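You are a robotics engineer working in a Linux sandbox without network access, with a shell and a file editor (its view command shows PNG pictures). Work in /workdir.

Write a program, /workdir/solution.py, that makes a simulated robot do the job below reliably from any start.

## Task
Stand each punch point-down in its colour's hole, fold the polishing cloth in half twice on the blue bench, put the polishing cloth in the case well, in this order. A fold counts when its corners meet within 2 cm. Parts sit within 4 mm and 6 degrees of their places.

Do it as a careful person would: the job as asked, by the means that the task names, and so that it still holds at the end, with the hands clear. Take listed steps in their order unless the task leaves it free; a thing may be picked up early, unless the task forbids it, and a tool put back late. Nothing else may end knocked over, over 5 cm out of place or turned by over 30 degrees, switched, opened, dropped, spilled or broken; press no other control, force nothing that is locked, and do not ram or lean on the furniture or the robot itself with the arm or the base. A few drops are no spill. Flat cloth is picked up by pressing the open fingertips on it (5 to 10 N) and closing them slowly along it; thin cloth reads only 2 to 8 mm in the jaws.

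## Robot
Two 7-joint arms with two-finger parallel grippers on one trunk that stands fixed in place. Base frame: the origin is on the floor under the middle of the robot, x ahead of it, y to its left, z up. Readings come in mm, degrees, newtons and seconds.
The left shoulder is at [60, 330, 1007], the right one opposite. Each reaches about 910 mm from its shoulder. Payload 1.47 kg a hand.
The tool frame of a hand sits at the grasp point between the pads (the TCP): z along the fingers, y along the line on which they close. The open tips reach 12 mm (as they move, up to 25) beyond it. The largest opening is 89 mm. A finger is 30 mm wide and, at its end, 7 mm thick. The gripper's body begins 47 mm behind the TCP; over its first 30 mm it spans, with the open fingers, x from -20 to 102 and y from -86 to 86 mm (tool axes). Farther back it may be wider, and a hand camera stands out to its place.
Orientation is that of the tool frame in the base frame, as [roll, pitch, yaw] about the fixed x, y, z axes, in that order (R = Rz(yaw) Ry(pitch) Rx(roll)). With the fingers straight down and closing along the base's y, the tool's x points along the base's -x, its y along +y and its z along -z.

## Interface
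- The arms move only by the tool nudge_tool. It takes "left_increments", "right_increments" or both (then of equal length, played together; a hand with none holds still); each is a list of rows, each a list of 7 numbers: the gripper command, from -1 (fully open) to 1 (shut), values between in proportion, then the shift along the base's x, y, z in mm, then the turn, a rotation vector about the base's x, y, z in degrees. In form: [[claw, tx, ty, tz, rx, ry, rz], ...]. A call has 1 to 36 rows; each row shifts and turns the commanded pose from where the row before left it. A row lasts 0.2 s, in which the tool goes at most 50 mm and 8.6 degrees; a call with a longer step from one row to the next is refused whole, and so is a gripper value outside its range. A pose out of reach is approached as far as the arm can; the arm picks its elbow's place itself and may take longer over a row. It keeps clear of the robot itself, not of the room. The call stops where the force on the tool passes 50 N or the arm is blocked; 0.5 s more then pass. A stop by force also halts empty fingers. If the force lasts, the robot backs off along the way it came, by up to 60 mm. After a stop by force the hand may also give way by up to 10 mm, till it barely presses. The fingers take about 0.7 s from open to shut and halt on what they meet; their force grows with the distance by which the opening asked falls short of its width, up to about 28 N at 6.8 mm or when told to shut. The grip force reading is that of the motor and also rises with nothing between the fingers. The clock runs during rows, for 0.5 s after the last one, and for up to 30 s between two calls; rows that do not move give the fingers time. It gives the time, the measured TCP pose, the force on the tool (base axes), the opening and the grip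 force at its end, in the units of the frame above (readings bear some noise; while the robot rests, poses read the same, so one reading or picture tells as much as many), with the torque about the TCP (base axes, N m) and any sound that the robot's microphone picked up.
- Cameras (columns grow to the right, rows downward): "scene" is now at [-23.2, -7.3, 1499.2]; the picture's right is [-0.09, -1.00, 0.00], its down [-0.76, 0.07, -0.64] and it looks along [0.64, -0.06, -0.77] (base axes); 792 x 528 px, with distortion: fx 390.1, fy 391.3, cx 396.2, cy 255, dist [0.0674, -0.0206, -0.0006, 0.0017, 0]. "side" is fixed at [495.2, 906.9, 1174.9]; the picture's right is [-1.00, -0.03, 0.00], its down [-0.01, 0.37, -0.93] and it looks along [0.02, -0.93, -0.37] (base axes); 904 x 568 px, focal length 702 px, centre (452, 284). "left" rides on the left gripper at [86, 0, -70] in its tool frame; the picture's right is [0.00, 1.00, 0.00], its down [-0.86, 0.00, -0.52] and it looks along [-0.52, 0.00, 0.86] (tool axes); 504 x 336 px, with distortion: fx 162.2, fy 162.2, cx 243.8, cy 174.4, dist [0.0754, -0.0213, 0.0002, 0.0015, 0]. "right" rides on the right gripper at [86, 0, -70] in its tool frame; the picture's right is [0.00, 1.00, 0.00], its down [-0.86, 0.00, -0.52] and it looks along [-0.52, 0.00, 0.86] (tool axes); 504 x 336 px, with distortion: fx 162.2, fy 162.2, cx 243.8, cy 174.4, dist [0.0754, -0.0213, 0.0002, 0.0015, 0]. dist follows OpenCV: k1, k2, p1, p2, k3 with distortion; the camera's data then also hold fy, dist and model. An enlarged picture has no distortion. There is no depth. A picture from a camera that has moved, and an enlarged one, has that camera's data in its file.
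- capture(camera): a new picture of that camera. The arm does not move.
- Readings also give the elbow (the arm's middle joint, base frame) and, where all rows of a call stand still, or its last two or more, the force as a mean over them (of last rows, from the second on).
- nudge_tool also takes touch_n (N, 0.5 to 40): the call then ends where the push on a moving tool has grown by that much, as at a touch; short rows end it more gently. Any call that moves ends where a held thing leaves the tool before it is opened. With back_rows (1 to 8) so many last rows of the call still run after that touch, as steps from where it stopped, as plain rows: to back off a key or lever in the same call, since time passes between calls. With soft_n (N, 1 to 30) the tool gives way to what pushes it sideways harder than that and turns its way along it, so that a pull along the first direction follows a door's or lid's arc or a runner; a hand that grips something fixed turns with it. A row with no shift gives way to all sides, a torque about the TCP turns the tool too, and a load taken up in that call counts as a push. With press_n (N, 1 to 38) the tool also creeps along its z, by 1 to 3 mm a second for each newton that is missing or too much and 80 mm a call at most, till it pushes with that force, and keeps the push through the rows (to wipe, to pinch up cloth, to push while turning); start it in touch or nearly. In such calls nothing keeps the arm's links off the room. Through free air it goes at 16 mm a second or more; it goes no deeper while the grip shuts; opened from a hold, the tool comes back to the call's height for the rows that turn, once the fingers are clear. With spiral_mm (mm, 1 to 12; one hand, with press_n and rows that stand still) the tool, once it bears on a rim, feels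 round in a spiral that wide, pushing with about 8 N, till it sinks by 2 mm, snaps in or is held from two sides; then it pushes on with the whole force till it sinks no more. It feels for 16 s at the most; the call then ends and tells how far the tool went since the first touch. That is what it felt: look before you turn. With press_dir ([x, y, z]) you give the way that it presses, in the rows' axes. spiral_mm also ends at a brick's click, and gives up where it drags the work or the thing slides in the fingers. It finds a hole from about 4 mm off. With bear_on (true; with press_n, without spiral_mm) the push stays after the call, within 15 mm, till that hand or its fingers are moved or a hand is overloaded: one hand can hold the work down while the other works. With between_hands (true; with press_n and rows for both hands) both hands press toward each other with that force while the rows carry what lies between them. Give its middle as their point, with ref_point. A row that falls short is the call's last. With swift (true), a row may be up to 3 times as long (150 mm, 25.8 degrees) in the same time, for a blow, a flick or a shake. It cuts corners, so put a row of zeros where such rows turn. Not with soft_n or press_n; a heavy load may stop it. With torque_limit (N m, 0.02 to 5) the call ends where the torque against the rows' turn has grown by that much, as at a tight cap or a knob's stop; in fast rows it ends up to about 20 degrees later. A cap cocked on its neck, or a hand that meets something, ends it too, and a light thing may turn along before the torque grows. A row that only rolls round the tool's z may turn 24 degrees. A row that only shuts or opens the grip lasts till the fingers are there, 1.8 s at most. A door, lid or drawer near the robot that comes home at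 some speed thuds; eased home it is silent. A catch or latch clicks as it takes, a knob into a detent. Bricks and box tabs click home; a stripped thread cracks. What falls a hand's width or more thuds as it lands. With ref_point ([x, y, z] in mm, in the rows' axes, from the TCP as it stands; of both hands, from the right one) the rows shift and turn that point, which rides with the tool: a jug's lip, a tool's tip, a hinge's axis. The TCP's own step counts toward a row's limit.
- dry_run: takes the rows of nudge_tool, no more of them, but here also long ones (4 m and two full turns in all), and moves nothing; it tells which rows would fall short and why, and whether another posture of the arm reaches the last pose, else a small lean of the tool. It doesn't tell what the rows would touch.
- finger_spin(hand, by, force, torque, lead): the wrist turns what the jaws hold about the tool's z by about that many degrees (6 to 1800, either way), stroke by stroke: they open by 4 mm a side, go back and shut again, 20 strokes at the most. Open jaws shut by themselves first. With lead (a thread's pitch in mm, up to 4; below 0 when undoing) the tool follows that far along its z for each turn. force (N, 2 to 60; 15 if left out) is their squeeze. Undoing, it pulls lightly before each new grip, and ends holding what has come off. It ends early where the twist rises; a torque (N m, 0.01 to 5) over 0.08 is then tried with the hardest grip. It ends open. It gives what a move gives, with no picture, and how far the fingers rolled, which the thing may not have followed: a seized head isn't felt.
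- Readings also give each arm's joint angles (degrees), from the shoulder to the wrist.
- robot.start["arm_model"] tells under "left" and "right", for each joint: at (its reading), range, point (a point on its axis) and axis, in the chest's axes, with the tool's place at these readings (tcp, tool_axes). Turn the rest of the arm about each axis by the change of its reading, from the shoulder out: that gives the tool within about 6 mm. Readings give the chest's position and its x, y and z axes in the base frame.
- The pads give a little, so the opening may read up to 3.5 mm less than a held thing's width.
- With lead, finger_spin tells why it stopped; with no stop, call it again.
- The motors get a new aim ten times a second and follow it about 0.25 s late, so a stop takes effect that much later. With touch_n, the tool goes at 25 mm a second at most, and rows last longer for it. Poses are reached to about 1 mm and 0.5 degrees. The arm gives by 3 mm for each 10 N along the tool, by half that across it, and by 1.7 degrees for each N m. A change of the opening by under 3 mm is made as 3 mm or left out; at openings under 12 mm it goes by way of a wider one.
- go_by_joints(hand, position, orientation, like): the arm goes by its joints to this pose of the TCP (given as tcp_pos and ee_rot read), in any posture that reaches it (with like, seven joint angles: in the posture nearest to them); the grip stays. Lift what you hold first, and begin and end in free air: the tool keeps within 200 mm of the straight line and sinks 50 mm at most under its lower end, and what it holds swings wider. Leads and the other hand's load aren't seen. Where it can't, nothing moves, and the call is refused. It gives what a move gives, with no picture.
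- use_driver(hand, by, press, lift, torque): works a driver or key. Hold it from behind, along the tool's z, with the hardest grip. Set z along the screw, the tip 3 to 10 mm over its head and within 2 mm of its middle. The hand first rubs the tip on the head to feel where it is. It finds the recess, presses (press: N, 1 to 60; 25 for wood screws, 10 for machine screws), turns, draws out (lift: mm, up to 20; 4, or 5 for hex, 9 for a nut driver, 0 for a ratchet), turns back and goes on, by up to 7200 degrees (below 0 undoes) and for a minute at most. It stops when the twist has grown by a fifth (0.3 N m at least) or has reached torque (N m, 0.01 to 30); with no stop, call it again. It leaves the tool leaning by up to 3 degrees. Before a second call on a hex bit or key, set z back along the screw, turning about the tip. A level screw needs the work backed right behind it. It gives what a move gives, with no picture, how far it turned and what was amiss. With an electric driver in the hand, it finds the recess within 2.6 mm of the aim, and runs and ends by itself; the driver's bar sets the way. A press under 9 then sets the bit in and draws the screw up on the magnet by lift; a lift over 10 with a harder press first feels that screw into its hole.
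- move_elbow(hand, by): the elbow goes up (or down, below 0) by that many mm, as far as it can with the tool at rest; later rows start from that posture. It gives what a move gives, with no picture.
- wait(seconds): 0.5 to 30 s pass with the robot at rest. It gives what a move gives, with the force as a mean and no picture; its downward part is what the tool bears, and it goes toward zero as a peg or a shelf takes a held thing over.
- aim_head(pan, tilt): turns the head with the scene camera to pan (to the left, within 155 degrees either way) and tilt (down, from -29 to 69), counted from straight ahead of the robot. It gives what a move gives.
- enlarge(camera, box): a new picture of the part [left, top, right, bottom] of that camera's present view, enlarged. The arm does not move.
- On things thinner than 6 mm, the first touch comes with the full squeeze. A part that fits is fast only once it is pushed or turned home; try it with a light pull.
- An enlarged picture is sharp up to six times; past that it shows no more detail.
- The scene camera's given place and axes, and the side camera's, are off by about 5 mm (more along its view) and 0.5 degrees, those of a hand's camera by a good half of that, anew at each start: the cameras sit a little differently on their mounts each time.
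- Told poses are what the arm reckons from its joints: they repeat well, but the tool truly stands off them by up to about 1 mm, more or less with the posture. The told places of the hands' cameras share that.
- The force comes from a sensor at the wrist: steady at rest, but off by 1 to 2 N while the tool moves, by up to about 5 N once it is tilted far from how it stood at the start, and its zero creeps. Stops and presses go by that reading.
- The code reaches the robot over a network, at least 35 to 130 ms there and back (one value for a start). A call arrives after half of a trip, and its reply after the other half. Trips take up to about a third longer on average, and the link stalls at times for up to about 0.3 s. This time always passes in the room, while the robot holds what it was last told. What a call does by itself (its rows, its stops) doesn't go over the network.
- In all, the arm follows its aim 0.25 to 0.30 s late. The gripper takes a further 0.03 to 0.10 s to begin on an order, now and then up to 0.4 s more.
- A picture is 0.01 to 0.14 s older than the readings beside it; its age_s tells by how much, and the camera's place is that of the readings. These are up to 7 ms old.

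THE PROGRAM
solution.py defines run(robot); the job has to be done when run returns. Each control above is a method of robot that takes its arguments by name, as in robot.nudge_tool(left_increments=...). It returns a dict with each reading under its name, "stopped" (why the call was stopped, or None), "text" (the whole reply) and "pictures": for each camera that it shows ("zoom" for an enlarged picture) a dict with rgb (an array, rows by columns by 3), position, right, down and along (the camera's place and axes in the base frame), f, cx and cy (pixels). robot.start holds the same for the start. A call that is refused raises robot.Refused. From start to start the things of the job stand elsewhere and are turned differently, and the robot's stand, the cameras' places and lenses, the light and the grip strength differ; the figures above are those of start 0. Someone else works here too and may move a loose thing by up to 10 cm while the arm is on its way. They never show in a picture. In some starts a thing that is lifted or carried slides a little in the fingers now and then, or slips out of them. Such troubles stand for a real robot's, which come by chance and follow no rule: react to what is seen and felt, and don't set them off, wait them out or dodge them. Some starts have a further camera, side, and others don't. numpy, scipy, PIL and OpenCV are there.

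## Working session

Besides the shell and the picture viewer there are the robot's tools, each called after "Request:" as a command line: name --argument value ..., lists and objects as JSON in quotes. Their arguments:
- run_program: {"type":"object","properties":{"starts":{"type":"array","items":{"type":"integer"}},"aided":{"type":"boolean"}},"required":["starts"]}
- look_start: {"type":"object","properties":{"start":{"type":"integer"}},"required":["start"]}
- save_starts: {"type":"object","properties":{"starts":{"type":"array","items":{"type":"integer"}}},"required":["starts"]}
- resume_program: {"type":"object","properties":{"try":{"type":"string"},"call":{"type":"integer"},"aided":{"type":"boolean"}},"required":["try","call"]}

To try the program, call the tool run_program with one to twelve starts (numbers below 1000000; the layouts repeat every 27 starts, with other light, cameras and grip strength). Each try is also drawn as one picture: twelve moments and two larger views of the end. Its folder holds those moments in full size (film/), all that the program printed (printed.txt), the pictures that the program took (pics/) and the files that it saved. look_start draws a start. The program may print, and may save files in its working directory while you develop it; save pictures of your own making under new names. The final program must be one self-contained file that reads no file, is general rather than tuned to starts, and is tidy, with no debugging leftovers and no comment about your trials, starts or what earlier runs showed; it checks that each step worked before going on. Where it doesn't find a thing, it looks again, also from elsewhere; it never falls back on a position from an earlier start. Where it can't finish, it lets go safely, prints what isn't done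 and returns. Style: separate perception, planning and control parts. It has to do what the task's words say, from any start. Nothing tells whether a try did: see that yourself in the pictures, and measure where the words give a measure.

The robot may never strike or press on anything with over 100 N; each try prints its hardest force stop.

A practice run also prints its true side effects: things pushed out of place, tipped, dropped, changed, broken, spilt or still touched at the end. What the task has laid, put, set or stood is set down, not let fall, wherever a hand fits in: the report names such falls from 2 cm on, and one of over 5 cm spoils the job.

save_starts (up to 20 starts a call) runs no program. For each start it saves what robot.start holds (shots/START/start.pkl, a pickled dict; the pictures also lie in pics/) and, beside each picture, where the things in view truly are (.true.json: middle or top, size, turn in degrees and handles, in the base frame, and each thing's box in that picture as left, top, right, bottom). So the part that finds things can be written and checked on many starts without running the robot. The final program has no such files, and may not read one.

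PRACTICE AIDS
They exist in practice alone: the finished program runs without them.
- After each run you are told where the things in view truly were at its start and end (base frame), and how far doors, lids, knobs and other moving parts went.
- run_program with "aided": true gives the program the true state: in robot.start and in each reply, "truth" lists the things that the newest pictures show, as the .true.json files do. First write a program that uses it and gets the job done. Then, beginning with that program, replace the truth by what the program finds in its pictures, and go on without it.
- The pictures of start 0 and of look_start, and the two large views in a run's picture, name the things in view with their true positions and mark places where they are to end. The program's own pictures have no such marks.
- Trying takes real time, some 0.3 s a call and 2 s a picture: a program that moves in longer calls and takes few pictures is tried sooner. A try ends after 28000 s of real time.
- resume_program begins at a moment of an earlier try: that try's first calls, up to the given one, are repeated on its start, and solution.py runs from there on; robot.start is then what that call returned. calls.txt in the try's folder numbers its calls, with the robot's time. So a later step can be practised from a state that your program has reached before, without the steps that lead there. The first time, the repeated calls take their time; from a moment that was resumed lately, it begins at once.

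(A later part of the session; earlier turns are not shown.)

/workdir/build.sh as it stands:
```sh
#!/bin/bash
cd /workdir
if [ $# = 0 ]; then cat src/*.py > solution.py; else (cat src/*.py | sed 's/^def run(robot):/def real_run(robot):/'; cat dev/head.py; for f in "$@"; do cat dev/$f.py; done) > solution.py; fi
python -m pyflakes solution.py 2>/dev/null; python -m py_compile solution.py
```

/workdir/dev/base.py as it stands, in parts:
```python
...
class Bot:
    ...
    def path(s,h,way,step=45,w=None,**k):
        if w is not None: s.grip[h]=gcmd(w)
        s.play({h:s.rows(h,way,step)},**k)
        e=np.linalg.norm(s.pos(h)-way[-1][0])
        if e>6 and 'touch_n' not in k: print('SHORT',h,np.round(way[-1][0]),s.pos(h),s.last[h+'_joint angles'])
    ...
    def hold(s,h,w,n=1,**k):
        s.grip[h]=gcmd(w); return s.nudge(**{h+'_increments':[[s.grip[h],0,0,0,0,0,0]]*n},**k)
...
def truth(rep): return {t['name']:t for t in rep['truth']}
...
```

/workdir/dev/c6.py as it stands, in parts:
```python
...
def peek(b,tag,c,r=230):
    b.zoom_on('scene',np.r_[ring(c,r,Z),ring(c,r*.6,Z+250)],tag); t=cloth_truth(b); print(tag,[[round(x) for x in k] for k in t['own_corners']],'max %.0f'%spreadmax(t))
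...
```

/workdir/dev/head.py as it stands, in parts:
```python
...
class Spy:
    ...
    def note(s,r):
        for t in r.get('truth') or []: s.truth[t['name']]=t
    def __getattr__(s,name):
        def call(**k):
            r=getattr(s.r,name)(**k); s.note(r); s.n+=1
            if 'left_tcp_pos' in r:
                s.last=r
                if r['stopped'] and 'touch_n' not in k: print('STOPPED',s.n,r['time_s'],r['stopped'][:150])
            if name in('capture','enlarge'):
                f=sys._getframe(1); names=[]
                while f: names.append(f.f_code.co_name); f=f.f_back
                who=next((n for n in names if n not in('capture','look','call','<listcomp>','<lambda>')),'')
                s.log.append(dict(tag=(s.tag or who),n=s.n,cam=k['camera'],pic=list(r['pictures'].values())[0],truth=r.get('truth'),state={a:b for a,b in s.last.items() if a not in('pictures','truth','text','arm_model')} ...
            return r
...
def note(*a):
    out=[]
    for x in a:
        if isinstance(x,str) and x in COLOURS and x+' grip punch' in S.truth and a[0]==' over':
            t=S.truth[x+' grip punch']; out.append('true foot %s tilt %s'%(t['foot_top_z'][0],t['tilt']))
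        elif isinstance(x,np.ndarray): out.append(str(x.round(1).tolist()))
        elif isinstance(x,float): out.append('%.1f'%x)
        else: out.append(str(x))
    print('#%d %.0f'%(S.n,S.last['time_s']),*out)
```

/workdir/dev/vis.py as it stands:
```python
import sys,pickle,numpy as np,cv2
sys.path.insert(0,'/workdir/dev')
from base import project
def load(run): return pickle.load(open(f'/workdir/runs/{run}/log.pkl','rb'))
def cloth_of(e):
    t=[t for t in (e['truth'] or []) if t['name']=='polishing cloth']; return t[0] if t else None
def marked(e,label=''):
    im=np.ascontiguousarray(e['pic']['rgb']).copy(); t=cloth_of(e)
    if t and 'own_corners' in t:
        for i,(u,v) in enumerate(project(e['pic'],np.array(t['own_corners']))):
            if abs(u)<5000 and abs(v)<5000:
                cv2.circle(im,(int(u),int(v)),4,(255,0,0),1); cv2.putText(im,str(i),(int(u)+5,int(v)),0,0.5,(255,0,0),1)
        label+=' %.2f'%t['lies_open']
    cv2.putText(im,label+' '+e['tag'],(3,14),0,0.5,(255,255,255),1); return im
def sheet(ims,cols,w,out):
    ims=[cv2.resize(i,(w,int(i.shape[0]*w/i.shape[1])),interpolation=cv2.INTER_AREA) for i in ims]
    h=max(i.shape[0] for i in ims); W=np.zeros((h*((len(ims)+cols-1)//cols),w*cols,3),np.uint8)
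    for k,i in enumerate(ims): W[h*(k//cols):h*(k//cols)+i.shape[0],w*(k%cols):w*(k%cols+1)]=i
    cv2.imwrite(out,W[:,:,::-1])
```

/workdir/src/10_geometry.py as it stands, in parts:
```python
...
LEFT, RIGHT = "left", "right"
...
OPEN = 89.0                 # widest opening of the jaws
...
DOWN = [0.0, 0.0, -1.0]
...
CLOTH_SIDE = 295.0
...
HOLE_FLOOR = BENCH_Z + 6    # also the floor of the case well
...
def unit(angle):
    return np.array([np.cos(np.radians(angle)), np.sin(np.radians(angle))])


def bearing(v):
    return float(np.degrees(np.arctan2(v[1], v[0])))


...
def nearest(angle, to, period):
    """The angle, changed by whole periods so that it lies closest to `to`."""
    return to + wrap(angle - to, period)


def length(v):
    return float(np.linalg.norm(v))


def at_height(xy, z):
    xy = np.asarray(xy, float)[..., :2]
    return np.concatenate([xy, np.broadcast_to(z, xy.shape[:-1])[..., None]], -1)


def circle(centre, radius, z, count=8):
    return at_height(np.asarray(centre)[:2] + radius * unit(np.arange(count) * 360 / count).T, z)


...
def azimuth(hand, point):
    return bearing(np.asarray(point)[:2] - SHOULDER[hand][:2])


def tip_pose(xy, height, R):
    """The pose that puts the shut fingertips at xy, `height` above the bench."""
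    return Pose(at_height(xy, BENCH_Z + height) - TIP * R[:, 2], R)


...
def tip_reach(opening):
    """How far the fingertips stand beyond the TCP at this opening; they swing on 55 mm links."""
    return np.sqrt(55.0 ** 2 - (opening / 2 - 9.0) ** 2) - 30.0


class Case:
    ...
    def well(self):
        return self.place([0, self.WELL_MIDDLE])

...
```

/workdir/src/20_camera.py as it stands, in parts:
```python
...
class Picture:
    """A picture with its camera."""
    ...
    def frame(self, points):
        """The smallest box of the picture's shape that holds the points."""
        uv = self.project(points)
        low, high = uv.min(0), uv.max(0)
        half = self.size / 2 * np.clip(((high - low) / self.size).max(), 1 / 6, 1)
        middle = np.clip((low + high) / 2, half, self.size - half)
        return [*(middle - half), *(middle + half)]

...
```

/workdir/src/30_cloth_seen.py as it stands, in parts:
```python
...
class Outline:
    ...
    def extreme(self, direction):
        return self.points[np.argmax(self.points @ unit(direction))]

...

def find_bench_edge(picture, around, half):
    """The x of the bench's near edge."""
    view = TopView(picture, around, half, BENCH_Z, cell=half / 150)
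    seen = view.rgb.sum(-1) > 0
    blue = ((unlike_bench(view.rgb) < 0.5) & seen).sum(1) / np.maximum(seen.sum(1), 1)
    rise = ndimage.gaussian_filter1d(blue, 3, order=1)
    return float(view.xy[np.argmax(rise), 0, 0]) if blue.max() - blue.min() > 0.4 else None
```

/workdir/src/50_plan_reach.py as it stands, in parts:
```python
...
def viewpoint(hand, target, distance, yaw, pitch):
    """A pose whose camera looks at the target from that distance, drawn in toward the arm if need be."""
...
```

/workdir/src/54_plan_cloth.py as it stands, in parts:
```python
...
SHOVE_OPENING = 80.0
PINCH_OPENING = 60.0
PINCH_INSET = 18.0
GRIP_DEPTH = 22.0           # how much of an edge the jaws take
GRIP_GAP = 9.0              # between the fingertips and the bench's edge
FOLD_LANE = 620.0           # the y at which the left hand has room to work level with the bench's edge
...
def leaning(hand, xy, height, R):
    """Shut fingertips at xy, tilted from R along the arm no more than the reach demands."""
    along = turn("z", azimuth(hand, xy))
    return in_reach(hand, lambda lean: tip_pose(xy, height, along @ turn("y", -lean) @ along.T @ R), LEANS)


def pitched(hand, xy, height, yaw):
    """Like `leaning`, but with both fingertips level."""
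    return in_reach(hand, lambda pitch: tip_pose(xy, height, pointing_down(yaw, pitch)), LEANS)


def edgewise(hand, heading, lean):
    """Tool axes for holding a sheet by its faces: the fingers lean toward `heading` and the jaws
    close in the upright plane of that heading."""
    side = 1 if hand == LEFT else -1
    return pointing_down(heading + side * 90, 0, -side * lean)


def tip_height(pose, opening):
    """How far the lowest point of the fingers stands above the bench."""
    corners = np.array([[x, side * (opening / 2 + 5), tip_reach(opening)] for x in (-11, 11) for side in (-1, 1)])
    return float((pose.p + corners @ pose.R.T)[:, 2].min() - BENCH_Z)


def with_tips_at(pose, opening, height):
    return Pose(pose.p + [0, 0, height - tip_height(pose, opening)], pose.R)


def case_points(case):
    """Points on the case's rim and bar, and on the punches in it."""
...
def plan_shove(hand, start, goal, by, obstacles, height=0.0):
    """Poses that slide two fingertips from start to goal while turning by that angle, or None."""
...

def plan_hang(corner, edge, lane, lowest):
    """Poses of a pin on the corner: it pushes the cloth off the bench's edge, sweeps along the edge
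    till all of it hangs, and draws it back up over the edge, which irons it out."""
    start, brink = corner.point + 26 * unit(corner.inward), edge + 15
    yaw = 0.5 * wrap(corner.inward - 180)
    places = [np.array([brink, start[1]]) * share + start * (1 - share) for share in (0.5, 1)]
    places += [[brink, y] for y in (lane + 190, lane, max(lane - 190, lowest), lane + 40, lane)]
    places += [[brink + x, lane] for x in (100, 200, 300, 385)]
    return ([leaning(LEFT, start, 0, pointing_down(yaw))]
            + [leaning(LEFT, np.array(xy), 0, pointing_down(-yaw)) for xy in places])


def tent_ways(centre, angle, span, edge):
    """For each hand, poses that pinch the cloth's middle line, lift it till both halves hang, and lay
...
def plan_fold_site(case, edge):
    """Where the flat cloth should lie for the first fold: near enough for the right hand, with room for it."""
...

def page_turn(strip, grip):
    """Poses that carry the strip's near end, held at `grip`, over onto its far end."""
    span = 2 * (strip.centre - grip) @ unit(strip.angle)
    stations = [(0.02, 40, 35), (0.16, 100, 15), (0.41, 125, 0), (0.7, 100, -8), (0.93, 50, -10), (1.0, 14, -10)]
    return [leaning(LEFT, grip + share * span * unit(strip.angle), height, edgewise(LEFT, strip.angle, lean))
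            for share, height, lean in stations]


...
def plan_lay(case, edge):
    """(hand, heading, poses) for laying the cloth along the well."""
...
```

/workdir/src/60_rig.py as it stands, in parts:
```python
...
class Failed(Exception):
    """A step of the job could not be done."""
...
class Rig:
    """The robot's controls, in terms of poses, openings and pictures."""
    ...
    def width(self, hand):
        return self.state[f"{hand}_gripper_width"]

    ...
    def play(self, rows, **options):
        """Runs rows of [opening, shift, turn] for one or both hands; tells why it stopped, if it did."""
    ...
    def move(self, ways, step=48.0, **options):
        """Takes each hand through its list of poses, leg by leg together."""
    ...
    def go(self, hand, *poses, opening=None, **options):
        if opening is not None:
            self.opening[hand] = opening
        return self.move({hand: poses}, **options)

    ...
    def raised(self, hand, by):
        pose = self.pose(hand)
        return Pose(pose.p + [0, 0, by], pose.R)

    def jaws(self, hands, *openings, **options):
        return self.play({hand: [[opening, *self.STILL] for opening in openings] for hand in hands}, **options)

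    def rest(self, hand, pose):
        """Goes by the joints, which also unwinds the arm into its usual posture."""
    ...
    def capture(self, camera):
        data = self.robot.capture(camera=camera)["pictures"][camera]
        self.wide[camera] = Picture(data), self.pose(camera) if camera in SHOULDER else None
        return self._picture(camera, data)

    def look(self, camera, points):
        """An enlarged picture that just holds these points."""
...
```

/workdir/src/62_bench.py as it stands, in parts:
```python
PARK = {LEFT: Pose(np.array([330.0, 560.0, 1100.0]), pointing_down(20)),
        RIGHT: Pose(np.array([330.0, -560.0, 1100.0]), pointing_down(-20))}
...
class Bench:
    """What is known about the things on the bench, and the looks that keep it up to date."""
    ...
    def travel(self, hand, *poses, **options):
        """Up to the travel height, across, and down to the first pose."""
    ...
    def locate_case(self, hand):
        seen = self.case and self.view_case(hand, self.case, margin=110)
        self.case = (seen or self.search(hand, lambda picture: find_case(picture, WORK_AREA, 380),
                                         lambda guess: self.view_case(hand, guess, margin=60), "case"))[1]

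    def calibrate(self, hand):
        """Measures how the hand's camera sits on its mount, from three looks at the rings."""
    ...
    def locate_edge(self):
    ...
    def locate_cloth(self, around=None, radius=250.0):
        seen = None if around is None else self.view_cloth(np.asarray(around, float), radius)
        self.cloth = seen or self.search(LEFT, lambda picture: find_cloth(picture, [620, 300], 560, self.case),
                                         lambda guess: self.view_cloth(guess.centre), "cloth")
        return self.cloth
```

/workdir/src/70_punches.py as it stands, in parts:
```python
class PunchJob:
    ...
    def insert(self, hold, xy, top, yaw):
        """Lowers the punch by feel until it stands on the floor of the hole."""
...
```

```bash
cd /workdir; cat > src/72_handling.py <<'E'


class Handling:
    """The ways in which the hands take hold of cloth."""

    def __init__(self, rig):
        self.rig = rig

    def press(self, poses, force, opening):
        """Sets the fingertips down on the cloth."""
        rig = self.rig
        rig.opening.update(dict.fromkeys(poses, opening))
        rig.move({hand: [with_tips_at(pose, opening, height) for height in (70, 14, 3)]
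                  for hand, pose in poses.items()})
        rig.jaws(poses, *[opening] * 3, press_n=force, press_dir=DOWN)

    def lift(self, hands, by=70.0):
        ways = {hand: [self.rig.raised(hand, by)] for hand in hands}
        for _ in range(3):
            if not self.rig.move(ways):
                break

    def slide(self, hand, way, opening, floor=0.0):
        """Presses on the cloth at the first pose, takes it along through the others, and lifts off."""
        rig = self.rig
        self.press({hand: way[0]}, 5.5, opening)
        level = min(tip_height(rig.pose(hand), opening), floor + 8)
        rig.go(hand, *[with_tips_at(pose, opening, level) for pose in way[1:]], step=32, press_n=5.5, press_dir=DOWN)
        self.lift([hand])

    def dab(self, xy, yaw):
        """Presses a crease flat under two fingertips."""
        self.press({LEFT: pitched(LEFT, xy, 0, nearest(yaw, azimuth(LEFT, xy), 180))}, 20, SHOVE_OPENING)
        self.lift([LEFT], 30)

    def holds(self, hand):
        return 1.0 < self.rig.width(hand) < 25

    def squeeze(self, hands):
        """Shuts the jaws anew where they have not taken a firm hold."""
        for hand in hands:
            if self.rig.squeeze(hand) < 15:
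                self.rig.jaws([hand], self.rig.width(hand) + 5, 0)
        note(" hold", *[(self.rig.width(hand), self.rig.squeeze(hand)) for hand in hands])
        return all(map(self.holds, hands))

    def pinch(self, poses):
        """Gathers flat cloth between the pressing fingertips."""
        rig = self.rig
        self.press(poses, 6, PINCH_OPENING)
        openings = np.linspace(PINCH_OPENING, 9, 12)
        swung = np.maximum(np.diff(tip_reach(openings)), 0)
        rig.play({hand: [[opening, *(pose.R @ [0.4 * (-1) ** i, 0, -out]), 0, 0, 0]
                         for i, (opening, out) in enumerate(zip(openings[1:], swung))]
                  for hand, pose in poses.items()}, press_n=6, press_dir=DOWN)
        rig.play({hand: [[opening, 0, 0, up, 0, 0, 0] for opening, up in ((9, 2.5), (0, 0.5), (0, 0.5))]
                  for hand in poses})
        return self.squeeze(poses)

    def grip_edge(self, hand, way):
        """Takes cloth that juts over the bench's edge by its faces."""
        self.rig.go(hand, *way, opening=80.0)
        self.rig.jaws([hand], *np.linspace(70, 10, 4), 0)
        return self.squeeze([hand])

    def release(self, hands, opening=50.0):
        self.rig.jaws(hands, opening / 2, opening)
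        self.lift(hands)
E
cat > src/74_cloth.py <<'E'


class ClothJob:
    """Spreads the cloth out, folds it twice and lays it in the well."""

    def __init__(self, rig, bench):
        self.rig, self.bench, self.hands = rig, bench, Handling(rig)

    def do(self):
        self.bench.locate_edge()
        self.bench.locate_cloth()
        for _ in range(4):
            self.spread()
            if self.fold_once() and self.fold_again() and self.stow():
                return
        raise Failed("the cloth is not folded and in the well")

    def shove(self, goal, by=0.0):
        """Slides the cloth as a whole, so that its middle comes to the goal."""
        bench = self.bench
        way = plan_shove(LEFT, bench.cloth.centre, np.asarray(goal, float), by, case_points(bench.case))
        self.hands.slide(LEFT, way, SHOVE_OPENING)
        return bench.locate_cloth(goal)

    def spread(self):
        """Hangs the cloth off the bench from one corner after another until it lies flat at the folding site."""
        bench, hung = self.bench, False
        for _ in range(8):
            if is_flat(bench.cloth):
                site = plan_fold_site(bench.case, bench.edge)
                if is_flat(self.shove(site.centre, site.angle - bench.cloth.box(site.angle).angle)):
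                    return
                hung = False
            self.hang(choose_corner(bench.cloth, hung))
            hung = True
        raise Failed("the cloth does not lie flat")

    def hang(self, corner):
        bench, cloth = self.bench, self.bench.cloth
        lane = hang_lane(bench.case)
        outward = bearing(corner.point - cloth.centre)
        behind = ((cloth.centre - cloth.points) @ unit(outward)).max()
        goal = np.array([bench.edge + behind - 25, lane])
        expected = goal + [length(corner.point - cloth.centre), 0]
        corner = min(self.shove(goal, -outward).corners, key=lambda k: k.doubt + 0.5 * length(k.point - expected))
        note("corner", corner.point, corner.inward, corner.doubt)
        self.hands.slide(LEFT, plan_hang(corner, bench.edge, lane, bench.case.left_end + 110), 0)
        bench.locate_cloth([bench.edge + 215, lane])

    def fold_once(self):
        """Both hands lift the cloth by its middle line and lay the hanging halves down together."""
        rig, bench, hands = self.rig, self.bench, self.hands
        centre, angle, span = middle_line(bench.cloth, bench.cloth.box(-20).angle)
        ways = tent_ways(centre, angle, span - 2 * PINCH_INSET, bench.edge)
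        for hand, way in ways.items():
            bench.travel(hand, with_tips_at(way[0], PINCH_OPENING, 70), opening=PINCH_OPENING)
        held = hands.pinch({hand: way[0] for hand, way in ways.items()})
        if held:
            rig.move({hand: way[1:] for hand, way in ways.items()}, step=25)
        hands.release(ways)
        bench.travel(RIGHT, PARK[RIGHT])
        bench.locate_cloth(centre)
        self.crease = bench.cloth.box(angle).angle
        return held and is_folded(bench.cloth, 1)

    def fold_again(self):
        """The left hand takes one end of the strip at the bench's edge and turns it over like a page."""
        rig, bench, hands = self.rig, self.bench, self.hands
        strip = self.shove([bench.edge + 170, FOLD_LANE], 90 - self.crease).box()
        for along in (90, -90):
            hands.dab(strip.centre + along * unit(strip.angle) + (strip.size[1] / 2 - 12) * unit(strip.angle + 90),
                      strip.angle + 90)
        bench.locate_cloth(strip.centre)
        strip = self.offer(FOLD_LANE, 0)
        grip = grip_spot(strip, bench.edge)
        if hands.grip_edge(LEFT, edge_approach(LEFT, grip, strip.angle)):
            rig.go(LEFT, *page_turn(strip, grip), step=25)
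        hands.release([LEFT], 60)
        square = bench.locate_cloth(strip.centre + [70, 0], 180).box()
        hands.dab(square.centre - (square.size[0] / 2 - 12) * unit(square.angle), square.angle)
        return is_folded(bench.locate_cloth(square.centre, 180), 2)

    def offer(self, lane, facing):
        """Squares the folded cloth up to the bench's edge, the side that faces that way jutting over it."""
        box = self.bench.cloth.box(facing)
        return self.shove([self.bench.edge - GRIP_GAP - GRIP_DEPTH + box.size[0] / 2, lane], -box.angle).box()

    def stow(self):
        rig, bench, hands = self.rig, self.bench, self.hands
        hand, heading, way = plan_lay(bench.case, bench.edge)[1:4]
        square = self.offer(FOLD_LANE if hand == LEFT else bench.case.left_end + 120, 90)
        grip = grip_spot(square, bench.edge)
        if hand == RIGHT:
            bench.travel(LEFT, PARK[LEFT])
        approach = edge_approach(hand, grip, square.angle)
        bench.travel(hand, approach[0])
        if hands.grip_edge(hand, approach):
            rig.go(hand, *[leaning(hand, grip + [x, 0], height, edgewise(hand, square.angle, lean))
                           for x, height, lean in ((10, 50, 35), (70, 150, 10), (100, 300, 0))], step=30)
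            rig.go(hand, *way[:2], step=35)
            note("over", hand, heading, bench.case.well); peek(hand)
            rig.go(hand, *way[2:], step=18); peek(hand)
        hands.release([hand])
        bench.travel(hand, viewpoint(hand, at_height(bench.case.well, HOLE_FLOOR), 380, azimuth(hand, bench.case.well), 25), opening=OPEN)
        rig.look(hand, circle(bench.case.well, 170, HOLE_FLOOR))
        note("cloth well")
        return True
E
python - <<'E'
p='/workdir/src/54_plan_cloth.py'; s=open(p).read()
s=s.replace('''def plan_hang(''','''def choose_corner(cloth, just_hung):
    """The bend of the outline that is likeliest to be a free corner. After a hanging, that is the one
    which trailed, and not the one which was under the pin."""
    def doubt(corner):
        ahead = np.cos(np.radians(bearing(corner.point - cloth.centre)))
        return corner.doubt + (12 * ahead + 15 * (ahead > 0.7) if just_hung else 0)

    return min(cloth.corners, key=doubt)


def hang_lane(case):
    return max(case.left_end + 270, 480.0)


def plan_hang(''')
s=s.replace('''def page_turn(''','''def grip_spot(box, edge):
    """Where the fingertips meet on the middle line of cloth that juts over the bench's edge."""
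    return box.centre + (edge - GRIP_GAP - box.centre[0]) / unit(box.angle)[0] * unit(box.angle)


def edge_approach(hand, grip, heading):
    return [tip_pose(grip - back * unit(heading), height, edgewise(hand, heading, 45))
            for back, height in ((20, 110), (45, 25), (0, 4))]


def page_turn(''')
open(p,'w').write(s)
p='/workdir/src/30_cloth_seen.py'; s=open(p).read()
s=s.replace('''def find_bench_edge(''','''def is_flat(cloth):
    """Whether the outline is the full square, with no corner tucked in."""
    angle = cloth.box().angle
    corners = np.array([cloth.extreme(angle + 45 + 90 * k) for k in range(4)])
    sides = np.linalg.norm(corners - np.roll(corners, 1, 0), axis=1)
    note("flat?", "%.3f" % (cloth.area / CLOTH_SIDE ** 2), sides)
    return cloth.area > 0.94 * CLOTH_SIDE ** 2 and sides.min() > CLOTH_SIDE - 17


def is_folded(cloth, times):
    """Whether the outline is the trim rectangle of a cloth folded that often. Layers that miss one
    another by 2 cm would widen it by at least 1 cm."""
    size = np.sort(cloth.box().size)
    excess = size - [CLOTH_SIDE / 2, CLOTH_SIDE / times]
    note("folded?", excess, "%.3f" % (cloth.area / size.prod()))
    return -14 < excess.min() and excess.max() < 14 and cloth.area > 0.9 * size.prod()


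def middle_line(cloth, angle):
    """(centre, angle, length) of the line that halves the flat cloth, square to about that angle."""
    left, right = ((cloth.extreme(angle + side * 45) + cloth.extreme(angle + side * 135)) / 2 for side in (1, -1))
    return (left + right) / 2, bearing(left - right) - 90, length(left - right)


def find_bench_edge(''')
open(p,'w').write(s)
p='/workdir/src/62_bench.py'; s=open(p).read()
s=s.replace('''        return self.cloth
''','''        note("cloth", self.cloth.centre)
        return self.cloth
''')
open(p,'w').write(s)
p='/workdir/dev/head.py'; s=open(p).read()
s=s.replace('''    out=[]
    for x in a:''','''    out=[]; t=S.truth.get('polishing cloth')
    if a[0].startswith('cloth') and t:
        K=np.array(t['own_corners']); D=sorted(round(length(K[i]-K[j])) for i in range(4) for j in range(i))
        a=a+('| open %.2f top %d'%(t['lies_open'],t['top_z']-740),'d',D if D[0]<30 else [D[0],D[-2],D[-1]], ' '.join('%d,%d,%d'%(k[0],k[1],k[2]-740) for k in K) if D[-1]<40 else '', t['centre'] if 'well' in a[0] else '')
    for x in a:''')
s+='''def peek(h):
    L=S.last; S.tag='peek'; p=np.array(L[h+'_tcp_pos']); w=Picture(S.r.start['pictures']['scene']) if 'pictures' in S.r.start and 'scene' in S.r.start['pictures'] else Picture(S.capture(camera='scene')['pictures']['scene'])
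    S.enlarge(camera='scene',box=[int(e) for e in w.frame(np.r_[circle(p,150,p[2]),circle(p,150,740)])]); S.tag=''
'''
s=s.replace("who=next((n for n in names if n not in('capture','look','call','<listcomp>','<lambda>')),'')","who=next((n for n in names if n not in('capture','look','call','<listcomp>','<lambda>','look_down','view_cloth','locate_cloth','shove','_picture')),'')")
open(p,'w').write(s)
E
cat > dev/f3.py <<'E'
def trial(S):
    rig=Rig(S); b=Bench(rig); rig.rest(RIGHT,PARK[RIGHT]); b.locate_case(LEFT); b.calibrate(LEFT)
    ClothJob(rig,b).do()
E
./build.sh f3
```

```text
(no output)
```

Request:
run_program --starts '[11,0,8]' --aided true

```text
start 11: the program crashed; ended at 273 s after 135 calls; force stops 0; side effects: ps cloth on the floor; picture: runs/027_start11/film.png
truly, at the start (base frame, mm): gift case middle [682.0, -45.0, 771.0], turned -19.0 degrees; white grip punch middle [537.0, -319.0, 802.0], turned -79.0 degrees; yellow grip punch middle [415.0, -343.0, 804.0], turned -79.0 degrees; orange grip punch middle [598.0, -307.0, 806.0], turned -79.0 degrees; red grip punch middle [476.0, -331.0, 808.0], turned -79.0 degrees; pink grip punch middle [628.0, -300.0, 810.0], turned -79.0 degrees; purple grip punch middle [385.0, -350.0, 812.0], turned -79.0 degrees; blue grip punch middle [507.0, -325.0, 814.0], turned -79.0 degrees; green grip punch middle [567.0, -313.0, 816.0], turned -79.0 degrees; black grip punch middle [446.0, -337.0, 818.0], turned -79.0 degrees; polishing cloth middle [444.0, 318.0, 754.0], its own corners [[483.0, 384.0, 741.0], [532.0, 310.0, 741.0], [490.0, 206.0, 741.0], [294.0, 366.0, 741.0]], 42% lying open; blue bench top [655.0, 50.0, 740.0], turned -90.0 degrees; case well top [676.0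, -63.0, 746.0], turned -19.0 degrees
truly, at the end (base frame, mm): gift case middle [682.0, -45.0, 771.0], turned -19.0 degrees; white grip punch middle [537.0, -319.0, 802.0], turned -79.0 degrees; yellow grip punch middle [415.0, -343.0, 804.0], turned -79.0 degrees; orange grip punch middle [598.0, -307.0, 806.0], turned -79.0 degrees; red grip punch middle [476.0, -331.0, 808.0], turned -79.0 degrees; pink grip punch middle [628.0, -300.0, 810.0], turned -79.0 degrees; purple grip punch middle [385.0, -350.0, 812.0], turned -79.0 degrees; blue grip punch middle [507.0, -325.0, 814.0], turned -79.0 degrees; green grip punch middle [567.0, -313.0, 816.0], turned -79.0 degrees; black grip punch middle [446.0, -337.0, 818.0], turned -79.0 degrees; polishing cloth middle [189.0, 473.0, 15.0], its own corners [[97.0, 399.0, 1.0], [266.0, 587.0, 1.0], [212.0, 607.0, 1.0], [99.0, 405.0, 1.0]], 32% lying open; blue bench top [655.0, 50.0, 740.0], turned -90.0 degrees; case well top [676.0, -63.0, 746.0], turned -19.0 degrees; tempering block middle [507.0, -325.0, 771.0], turned 11.0 degrees
ol; the commanded pose is now the measured one
STOPPED 76 156.8 stopped in row 1 (left hand): the held thing left the tool; the commanded pose is now the measured one
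#79 162 cloth [408.2, 626.2] | open 0.52 top 18 d [2, 25, 290, 291, 294, 295]  
#85 170 cloth [353.0, 619.8] | open 0.51 top 18 d [2, 25, 288, 289, 290, 291]  
#87 177  hold (13.6, 18.0)
#92 188 cloth [411.7, 618.3] | open 0.31 top 41 d [2, 92, 94, 94, 157, 158]  
#97 197 cloth [414.7, 623.0] | open 0.31 top 41 d [2, 93, 94, 95, 157, 158]  
#97 197 folded? [17.5, 39.0] 0.811
#97 197 flat? 0.287 [143.8, 140.6, 149.2, 179.6]
#103 207 cloth [322.8, 483.5] | open 0.31 top 37 d [2, 95, 97, 97, 156, 157]  
#103 207 corner [437.4, 482.9] 180.9 5.2
#110 225 cloth [489.3, 488.3] | open 0.52 top 7 d [4, 5, 291, 292, 294, 294]  
#110 225 flat? 0.488 [144.2, 294.1, 145.0, 290.6]
#116 240 cloth [378.9, 482.2] | open 0.51 top 7 d [4, 4, 292, 293, 294, 295]  
#116 240 corner [542.2, 491.8] 202.3 3.5
STOPPED 120 250.4 stopped in row 1 (left hand): the arm was blocked (arm near the robot's body); the commanded pose is now the measured one
sim 272.5 real 759 calls 135
Traceback (most recent call last):
  File "solution.py", line 1398, in run
    try: trial(S)
         ~~~~~^^^
  File "solution.py", line 1417, in trial
    ClothJob(rig,b).do()
    ~~~~~~~~~~~~~~~~~~^^
  File "solution.py", line 1271, in do
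    self.spread()
    ~~~~~~~~~~~^^
  File "solution.py", line 1292, in spread
    self.hang(choose_corner(bench.cloth, hung))
    ~~~~~~~~~^^^^^^^^^^^^^^^^^^^^^^^^^^^^^^^^^^
  File "solution.py", line 1306, in hang
    bench.locate_cloth([bench.edge + 215, lane])
    ~~~~~~~~~~~~~~~~~~^^^^^^^^^^^^^^^^^^^^^^^^^^
  File "solution.py", line 1075, in locate_cloth
    self.cloth = seen or self.search(LEFT, lambda picture: find_cloth(picture, [620, 300], 560, self.case),
                         ~~~~~~~~~~~^^^^^^^^^^^^^^^^^^^^^^^^^^^^^^^^^^^^^^^^^^^^^^^^^^^^^^^^^^^^^^^^^^^^^^^
  File "solution.py", line 1006, in search
    raise Failed(f"the {what} is nowhere to be seen")
<run_path>.Failed: the cloth is nowhere to be seen

start 0: the program crashed; ended at 308 s after 147 calls; force stops 0; side effects: none; picture: runs/027_start0/film.png
truly, at the start (base frame, mm): gift case middle [584.0, 55.0, 771.0], turned -21.0 degrees; white grip punch middle [702.0, -238.0, 802.0], turned -95.0 degrees; yellow grip punch middle [579.0, -226.0, 804.0], turned -95.0 degrees; orange grip punch middle [764.0, -243.0, 806.0], turned -95.0 degrees; red grip punch middle [641.0, -232.0, 808.0], turned -95.0 degrees; pink grip punch middle [795.0, -246.0, 810.0], turned -95.0 degrees; purple grip punch middle [548.0, -223.0, 812.0], turned -95.0 degrees; blue grip punch middle [672.0, -235.0, 814.0], turned -95.0 degrees; green grip punch middle [734.0, -241.0, 816.0], turned -95.0 degrees; black grip punch middle [610.0, -229.0, 818.0], turned -95.0 degrees; polishing cloth middle [578.0, 357.0, 756.0], its own corners [[617.0, 404.0, 741.0], [651.0, 302.0, 760.0], [620.0, 237.0, 741.0], [488.0, 411.0, 741.0]], 36% lying open; blue bench top [755.0, 150.0, 740.0], turned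 -90.0 degrees; case well top [577.0, 37.0, 746.0], turned -21.0 degrees
truly, at the end (base frame, mm): gift case middle [584.0, 55.0, 771.0], turned -21.0 degrees; white grip punch middle [702.0, -238.0, 802.0], turned -95.0 degrees; yellow grip punch middle [579.0, -226.0, 804.0], turned -95.0 degrees; orange grip punch middle [764.0, -243.0, 806.0], turned -95.0 degrees; red grip punch middle [641.0, -232.0, 808.0], turned -95.0 degrees; pink grip punch middle [795.0, -246.0, 810.0], turned -95.0 degrees; purple grip punch middle [548.0, -223.0, 812.0], turned -95.0 degrees; blue grip punch middle [672.0, -235.0, 814.0], turned -95.0 degrees; green grip punch middle [734.0, -241.0, 816.0], turned -95.0 degrees; black grip punch middle [610.0, -229.0, 818.0], turned -95.0 degrees; polishing cloth middle [533.0, 487.0, 741.0], its own corners [[527.0, 683.0, 745.0], [745.0, 489.0, 741.0], [533.0, 291.0, 746.0], [324.0, 488.0, 741.0]], 98% lying open; blue bench top [755.0, 150.0, 740.0], turned -90.0 degrees; case well top [577.0, 37.0, 746.0], turned -21.0 degrees
 393, 421]  
#45 91 flat? 0.946 [287.5, 281.6, 283.3, 283.8]
#51 101 cloth [492.5, 479.9] | open 0.96 top 8 d [277, 394, 400]  
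#51 101 flat? 0.924 [279.2, 281.6, 286.9, 245.3]
#57 113 cloth [494.8, 498.2] | open 0.83 top 27 d [239, 374, 386]  
#57 113 corner [648.7, 597.9] 211.7 2.9
#64 131 cloth [542.0, 490.9] | open 0.63 top 16 d [150, 295, 412]  
#64 131 flat? 0.598 [287.7, 288.4, 259.1, 150.6]
#70 143 cloth [436.2, 500.6] | open 0.62 top 22 d [148, 291, 404]  
#70 143 corner [559.9, 447.7] 161.5 5.0
#77 162 cloth [543.7, 488.8] | open 0.99 top 9 d [285, 395, 421]  
#77 162 flat? 0.956 [289.8, 282.6, 283.0, 287.6]
#83 172 cloth [493.7, 479.5] | open 0.97 top 8 d [278, 396, 402]  
#83 172 flat? 0.935 [280.9, 283.9, 288.9, 248.0]
#89 184 cloth [497.5, 496.9] | open 0.83 top 23 d [242, 374, 388]  
#89 184 corner [656.5, 590.9] 214.0 5.5
#96 202 cloth [545.7, 500.9] | open 0.65 top 16 d [139, 292, 409]  
#96 202 flat? 0.618 [286.6, 288.1, 277.4, 139.9]
#102 214 cloth [444.9, 506.0] | open 0.63 top 20 d [139, 285, 395]  
#102 214 corner [566.4, 445.9] 160.2 6.8
#109 233 cloth [543.2, 490.0] | open 0.98 top 7 d [285, 393, 421]  
#109 233 flat? 0.953 [288.0, 282.5, 283.4, 287.6]
#115 243 cloth [494.0, 479.1] | open 0.97 top 6 d [279, 394, 402]  
#115 243 flat? 0.933 [281.2, 284.5, 286.6, 247.6]
#121 252 cloth [487.9, 487.6] | open 0.95 top 13 d [270, 391, 397]  
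#121 252 corner [687.0, 511.9] 187.4 5.7
#128 271 cloth [532.8, 490.9] | open 0.98 top 9 d [284, 394, 421]  
#128 271 flat? 0.954 [288.0, 283.0, 285.1, 287.5]
#134 281 cloth [493.0, 480.4] | open 0.97 top 8 d [279, 395, 401]  
#134 281 flat? 0.930 [282.4, 282.9, 285.2, 248.6]
#140 289 cloth [487.3, 488.1] | open 0.94 top 15 d [267, 387, 397]  
#140 289 corner [686.6, 509.7] 187.3 4.9
#147 308 cloth [532.9, 489.6] | open 0.98 top 12 d [282, 392, 421]  
sim 308.2 real 835 calls 147
Traceback (most recent call last):
  File "solution.py", line 1398, in run
    try: trial(S)
         ~~~~~^^^
  File "solution.py", line 1417, in trial
    ClothJob(rig,b).do()
    ~~~~~~~~~~~~~~~~~~^^
  File "solution.py", line 1271, in do
    self.spread()
    ~~~~~~~~~~~^^
  File "solution.py", line 1294, in spread
    raise Failed("the cloth does not lie flat")
<run_path>.Failed: the cloth does not lie flat

start 8: the program crashed; ended at 297 s after 129 calls; force stops 1, the hardest at 50 N; side effects: none; picture: runs/027_start8/film.png
truly, at the start (base frame, mm): gift case middle [686.0, -80.0, 771.0], turned 92.0 degrees; white grip punch middle [738.0, -380.0, 802.0], turned -80.0 degrees; yellow grip punch middle [615.0, -401.0, 804.0], turned -80.0 degrees; orange grip punch middle [799.0, -369.0, 806.0], turned -80.0 degrees; red grip punch middle [677.0, -390.0, 808.0], turned -80.0 degrees; pink grip punch middle [829.0, -364.0, 810.0], turned -80.0 degrees; purple grip punch middle [585.0, -406.0, 812.0], turned -80.0 degrees; blue grip punch middle [707.0, -385.0, 814.0], turned -80.0 degrees; green grip punch middle [768.0, -374.0, 816.0], turned -80.0 degrees; black grip punch middle [646.0, -395.0, 818.0], turned -80.0 degrees; polishing cloth middle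 [677.0, 242.0, 758.0], its own corners [[698.0, 310.0, 741.0], [770.0, 245.0, 741.0], [744.0, 148.0, 744.0], [597.0, 285.0, 741.0]], 35% lying open; blue bench top [855.0, 50.0, 740.0], turned -90.0 degrees; case well top [705.0, -79.0, 746.0], turned 92.0 degrees; tempering block middle [707.0, -385.0, 771.0], turned 10.0 degrees
truly, at the end (base frame, mm): gift case middle [686.0, -80.0, 771.0], turned 92.0 degrees; white grip punch middle [738.0, -380.0, 802.0], turned -80.0 degrees; yellow grip punch middle [615.0, -401.0, 804.0], turned -80.0 degrees; orange grip punch middle [799.0, -369.0, 806.0], turned -80.0 degrees; red grip punch middle [677.0, -390.0, 808.0], turned -80.0 degrees; pink grip punch middle [829.0, -364.0, 810.0], turned -80.0 degrees; purple grip punch middle [585.0, -406.0, 812.0], turned -80.0 degrees; blue grip punch middle [707.0, -385.0, 814.0], turned -80.0 degrees; green grip punch middle [768.0, -374.0, 816.0], turned -80.0 degrees; black grip punch middle [646.0, -395.0, 818.0], turned -80.0 degrees; polishing cloth middle [644.0, 481.0, 741.0], its own corners [[642.0, 284.0, 741.0], [856.0, 480.0, 741.0], [645.0, 677.0, 741.0], [433.0, 481.0, 741.0]], 98% lying open; blue bench top [855.0, 50.0, 740.0], turned -90.0 degrees; case well top [705.0, -79.0, 746.0], turned 92.0 degrees
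3.9, 288.7, 183.6, 377.5]
#38 81 cloth [628.6, 480.1] | open 0.59 top 17 d [185, 290, 407]  
#38 81 corner [821.9, 493.0] 181.4 5.4
#45 101 cloth [647.8, 491.7] | open 0.64 top 16 d [146, 293, 411]  
#45 101 flat? 0.604 [287.5, 288.2, 268.0, 143.3]
#51 113 cloth [517.2, 482.6] | open 0.63 top 17 d [146, 291, 403]  
#51 113 corner [667.4, 500.0] 181.5 1.8
#58 132 cloth [647.0, 475.9] | open 0.98 top 7 d [287, 393, 424]  
#58 132 flat? 0.957 [287.0, 289.8, 284.7, 282.9]
#64 142 cloth [595.5, 318.1] | open 0.96 top 7 d [275, 396, 397]  
#64 142 flat? 0.930 [288.0, 283.7, 293.4, 222.2]
#70 152 cloth [579.5, 473.4] | open 0.94 top 5 d [259, 372, 397]  
#70 152 corner [780.0, 469.6] 179.7 5.3
STOPPED 74 167.2 stopped in row 15 (left hand): the force on the tool passed its limit at 50 N (the readings are from after the stop); the commanded pose is now the me
#77 171 cloth [507.0, 479.6] | open 0.57 top 6 d [279, 303, 392]  
#77 171 flat? 0.490 [283.6, 284.5, 378.7, 17.7]
#83 183 cloth [551.5, 427.2] | open 0.76 top 23 d [195, 341, 354]  
#83 183 corner [725.8, 376.7] 161.8 11.6
#90 203 cloth [649.5, 484.3] | open 0.67 top 17 d [176, 294, 411]  
#90 203 flat? 0.637 [289.4, 288.9, 241.9, 173.0]
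#96 215 cloth [528.0, 481.1] | open 0.68 top 16 d [172, 292, 407]  
#96 215 corner [679.5, 493.9] 184.4 1.3
#103 234 cloth [506.6, 476.8] | open 0.59 top 9 d [275, 300, 401]  
#103 234 flat? 0.514 [283.6, 33.9, 375.4, 284.1]
#109 246 cloth [577.4, 533.5] | open 0.81 top 24 d [212, 362, 367]  
#109 246 corner [759.6, 566.9] 188.7 13.2
#116 265 cloth [646.7, 475.2] | open 0.58 top 19 d [155, 292, 408]  
#116 265 flat? 0.545 [41.2, 291.8, 220.4, 383.8]
#122 277 cloth [515.1, 481.0] | open 0.59 top 31 d [154, 283, 397]  
#122 277 corner [637.3, 451.5] 167.0 2.0
#129 296 cloth [646.5, 480.3] | open 0.98 top 10 d [287, 393, 423]  
sim 296.5 real 855 calls 129
Traceback (most recent call last):
  File "solution.py", line 1398, in run
    try: trial(S)
         ~~~~~^^^
  File "solution.py", line 1417, in trial
    ClothJob(rig,b).do()
    ~~~~~~~~~~~~~~~~~~^^
  File "solution.py", line 1271, in do
    self.spread()
    ~~~~~~~~~~~^^
  File "solution.py", line 1294, in spread
    raise Failed("the cloth does not lie flat")
<run_path>.Failed: the cloth does not lie flat
```

```bash
cd /workdir; for s in 11 0 8; do echo == $s; head -c 1700 runs/027_start$s/printed.txt | cut -c1-130; done; grep -n "^1[12][0-9] " runs/027_start11/calls.txt | cut -c1-140 | head -12; python - <<'E'
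import sys; sys.path.insert(0,'/workdir/dev')
from vis import *
ims=[]
for s,n in((11,16),(0,12),(8,12)):
    L=[e for e in load(f'027_start{s}') if e['tag'] in('hang','spread','fold_once','fold_again','offer') and e['pic'].get('dist') is None]
    ims+=[marked(e,'%d #%d'%(s,e['n'])) for e in L[:n]]
ims=[i[:,60:-60] for i in ims]
sheet([np.ascontiguousarray(i) for i in ims],8,240,'/workdir/v/a.png')
E
```

```text
== 11
#12 23 mount left [-0.5, 1.4, 5.3, 0.1, -0.4, 0.1]
#19 31 cloth [425.6, 309.6] | open 0.42 top 50 d [89, 244, 253]  
#19 31 flat? 0.405 [202.2, 217.1, 155.1, 130.4]
#25 40 cloth [330.2, 483.0] | open 0.45 top 40 d [96, 241, 286]  
#25 40 corner [443.8, 465.7] 186.4 3.6
#32 59 cloth [431.7, 478.5] | open 0.50 top 18 d [117, 290, 412]  
#32 59 flat? 0.467 [25.0, 397.7, 202.5, 292.5]
#38 71 cloth [339.4, 486.8] | open 0.48 top 25 d [125, 269, 386]  
#38 71 corner [439.7, 490.8] 177.7 9.3
#45 90 cloth [443.7, 483.1] | open 0.98 top 10 d [286, 397, 422]  
#45 90 flat? 0.953 [289.0, 281.3, 285.5, 289.7]
#51 99 cloth [407.7, 358.0] | open 0.96 top 14 d [282, 400, 418]  
#51 99 flat? 0.952 [285.7, 278.8, 291.2, 290.8]
#57 118  hold (2.8, 15.4) (2.8, 17.2)
#63 134 cloth [357.0, 353.9] | open 0.51 top 29 d [2, 22, 295, 295, 297, 297]  
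#63 134 folded? [-0.1, 4.9] 0.946
#69 145 cloth [402.5, 619.8] | open 0.50 top 19 d [3, 22, 290, 290, 292, 292]  
STOPPED 72 151.9 stopped in row 1 (left hand): the held thing left the tool; the commanded pose is now the measured one
STOPPED 76 156.8 stopped in row 1 (left hand): the held thing left the tool; the commanded pose is now the measured one
#79 162 cloth [408.2, 626.2] | open 0.52 top 18 d [2, 25, 290, 291, 294, 295]  
#85 170 cloth [353.0, 619.8] | open 0.51 top 18 d [2, 25, 288, 289, 290, 291]  
#87 177  hold (13.6, 18.0)
#92 188 cloth [411.7, 618.3] | open 0.31 top 41 d [2, 92, 94, 94, 157, 158]  
#97 197 cloth [414.7, 623.0] | open 0.31 top 41 d [2, 93, 94, 95, 157, 158]  
#97 197 folded? [17.5, 39.0] 0.811
#97 197 flat? 0.287 [143.8, 140.6, 149.2, 179.6]
#103 207 cloth [322.8, 483.5] | open 0.31 top 37 d [2, 95, 97, 97, 156, 157]  
#1
== 0
#12 23 mount left [-0.8, 0.3, 0.8, -0.1, 0.0, 0.1]
#19 32 cloth [567.2, 342.7] | open 0.36 top 51 d [74, 197, 218]  
#19 32 flat? 0.350 [196.2, 169.0, 138.3, 140.6]
#25 42 cloth [414.2, 491.3] | open 0.33 top 43 d [58, 190, 192]  
#25 42 corner [516.1, 485.7] 190.4 6.0
#32 61 cloth [545.6, 482.2] | open 0.63 top 17 d [143, 292, 414]  
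#32 61 flat? 0.601 [285.5, 140.3, 269.4, 287.7]
#38 73 cloth [421.7, 488.9] | open 0.63 top 17 d [141, 290, 408]  
#38 73 corner [556.1, 506.4] 182.6 4.9
#45 91 cloth [542.8, 491.8] | open 0.97 top 9 d [286, 393, 421]  
#45 91 flat? 0.946 [287.5, 281.6, 283.3, 283.8]
#51 101 cloth [492.5, 479.9] | open 0.96 top 8 d [277, 394, 400]  
#51 101 flat? 0.924 [279.2, 281.6, 286.9, 245.3]
#57 113 cloth [494.8, 498.2] | open 0.83 top 27 d [239, 374, 386]  
#57 113 corner [648.7, 597.9] 211.7 2.9
#64 131 cloth [542.0, 490.9] | open 0.63 top 16 d [150, 295, 412]  
#64 131 flat? 0.598 [287.7, 288.4, 259.1, 150.6]
#70 143 cloth [436.2, 500.6] | open 0.62 top 22 d [148, 291, 404]  
#70 143 corner [559.9, 447.7] 161.5 5.0
#77 162 cloth [543.7, 488.8] | open 0.99 top 9 d [285, 395, 421]  
#77 162 flat? 0.956 [289.8, 282.6, 283.0, 287.6]
#83 172 cloth [493.7, 479.5] | open 0.97 top 8 d [278, 396, 402]  
#83 172 flat? 0.935 [280.9, 283.9, 288.9, 248.0]
#89 184 cloth [497.5, 496.9] | open 0.83 top 23 d [242, 374, 388]  
#89 184 corner [656.5, 590.9] 214.0 5.5
#96 202 cloth [545.7, 500.9] | open 0.65 top 16 d [139, 292, 409]  
#96 202 flat? 0.618 [286.6, 288.1, 277.4, 139.9]
#102 214 cloth [444.9, 506.0] | open 0.63 top 20 d [139, 285, 395]  
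#102 214 corner [566.4, 445.9] 160.2 6.8
#109 233 cloth [543.2, 490.0] | open 0.98 top 7 d [285, 393, 421]  
#109 233 fl
== 8
#12 26 mount left [3.2, -0.2, 2.2, -0.0, -0.1, -0.1]
#19 35 cloth [674.4, 234.6] | open 0.35 top 58 d [97, 178, 201]  
#19 35 flat? 0.334 [163.0, 173.5, 92.6, 177.2]
#25 46 cloth [531.7, 468.5] | open 0.40 top 51 d [64, 189, 191]  
#25 46 corner [630.7, 445.1] 185.7 8.7
#32 66 cloth [642.0, 484.7] | open 0.60 top 17 d [187, 294, 412]  
#32 66 flat? 0.564 [43.9, 288.7, 183.6, 377.5]
#38 81 cloth [628.6, 480.1] | open 0.59 top 17 d [185, 290, 407]  
#38 81 corner [821.9, 493.0] 181.4 5.4
#45 101 cloth [647.8, 491.7] | open 0.64 top 16 d [146, 293, 411]  
#45 101 flat? 0.604 [287.5, 288.2, 268.0, 143.3]
#51 113 cloth [517.2, 482.6] | open 0.63 top 17 d [146, 291, 403]  
#51 113 corner [667.4, 500.0] 181.5 1.8
#58 132 cloth [647.0, 475.9] | open 0.98 top 7 d [287, 393, 424]  
#58 132 flat? 0.957 [287.0, 289.8, 284.7, 282.9]
#64 142 cloth [595.5, 318.1] | open 0.96 top 7 d [275, 396, 397]  
#64 142 flat? 0.930 [288.0, 283.7, 293.4, 222.2]
#70 152 cloth [579.5, 473.4] | open 0.94 top 5 d [259, 372, 397]  
#70 152 corner [780.0, 469.6] 179.7 5.3
STOPPED 74 167.2 stopped in row 15 (left hand): the force on the tool passed its limit at 50 N (the readings are from after the st
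#77 171 cloth [507.0, 479.6] | open 0.57 top 6 d [279, 303, 392]  
#77 171 flat? 0.490 [283.6, 284.5, 378.7, 17.7]
#83 183 cloth [551.5, 427.2] | open 0.76 top 23 d [195, 341, 354]  
#83 183 corner [725.8, 376.7] 161.8 11.6
#90 203 cloth [649.5, 484.3] | open 0.67 top 17 d [176, 294, 411]  
#90 203 flat? 0.637 [289.4, 288.9, 241.9, 173.0]
#96 215 cloth [528.0, 481.1] | open 0.68 top 16 d [172, 292, 407]  
#96 215 corner [679.5, 493.9] 184.4 1.3
#103 234 cloth [506.6, 476.8
110:110 225.0 s enlarge
111:111 229.3 s nudge_tool
112:112 230.6 s nudge_tool
113:113 236.0 s nudge_tool
114:114 237.0 s nudge_tool
115:115 240.2 s nudge_tool
116:116 240.2 s enlarge
117:117 242.9 s nudge_tool
118:118 244.1 s nudge_tool
119:119 249.7 s nudge_tool
120:120 250.4 s nudge_tool
121:121 251.4 s nudge_tool
```

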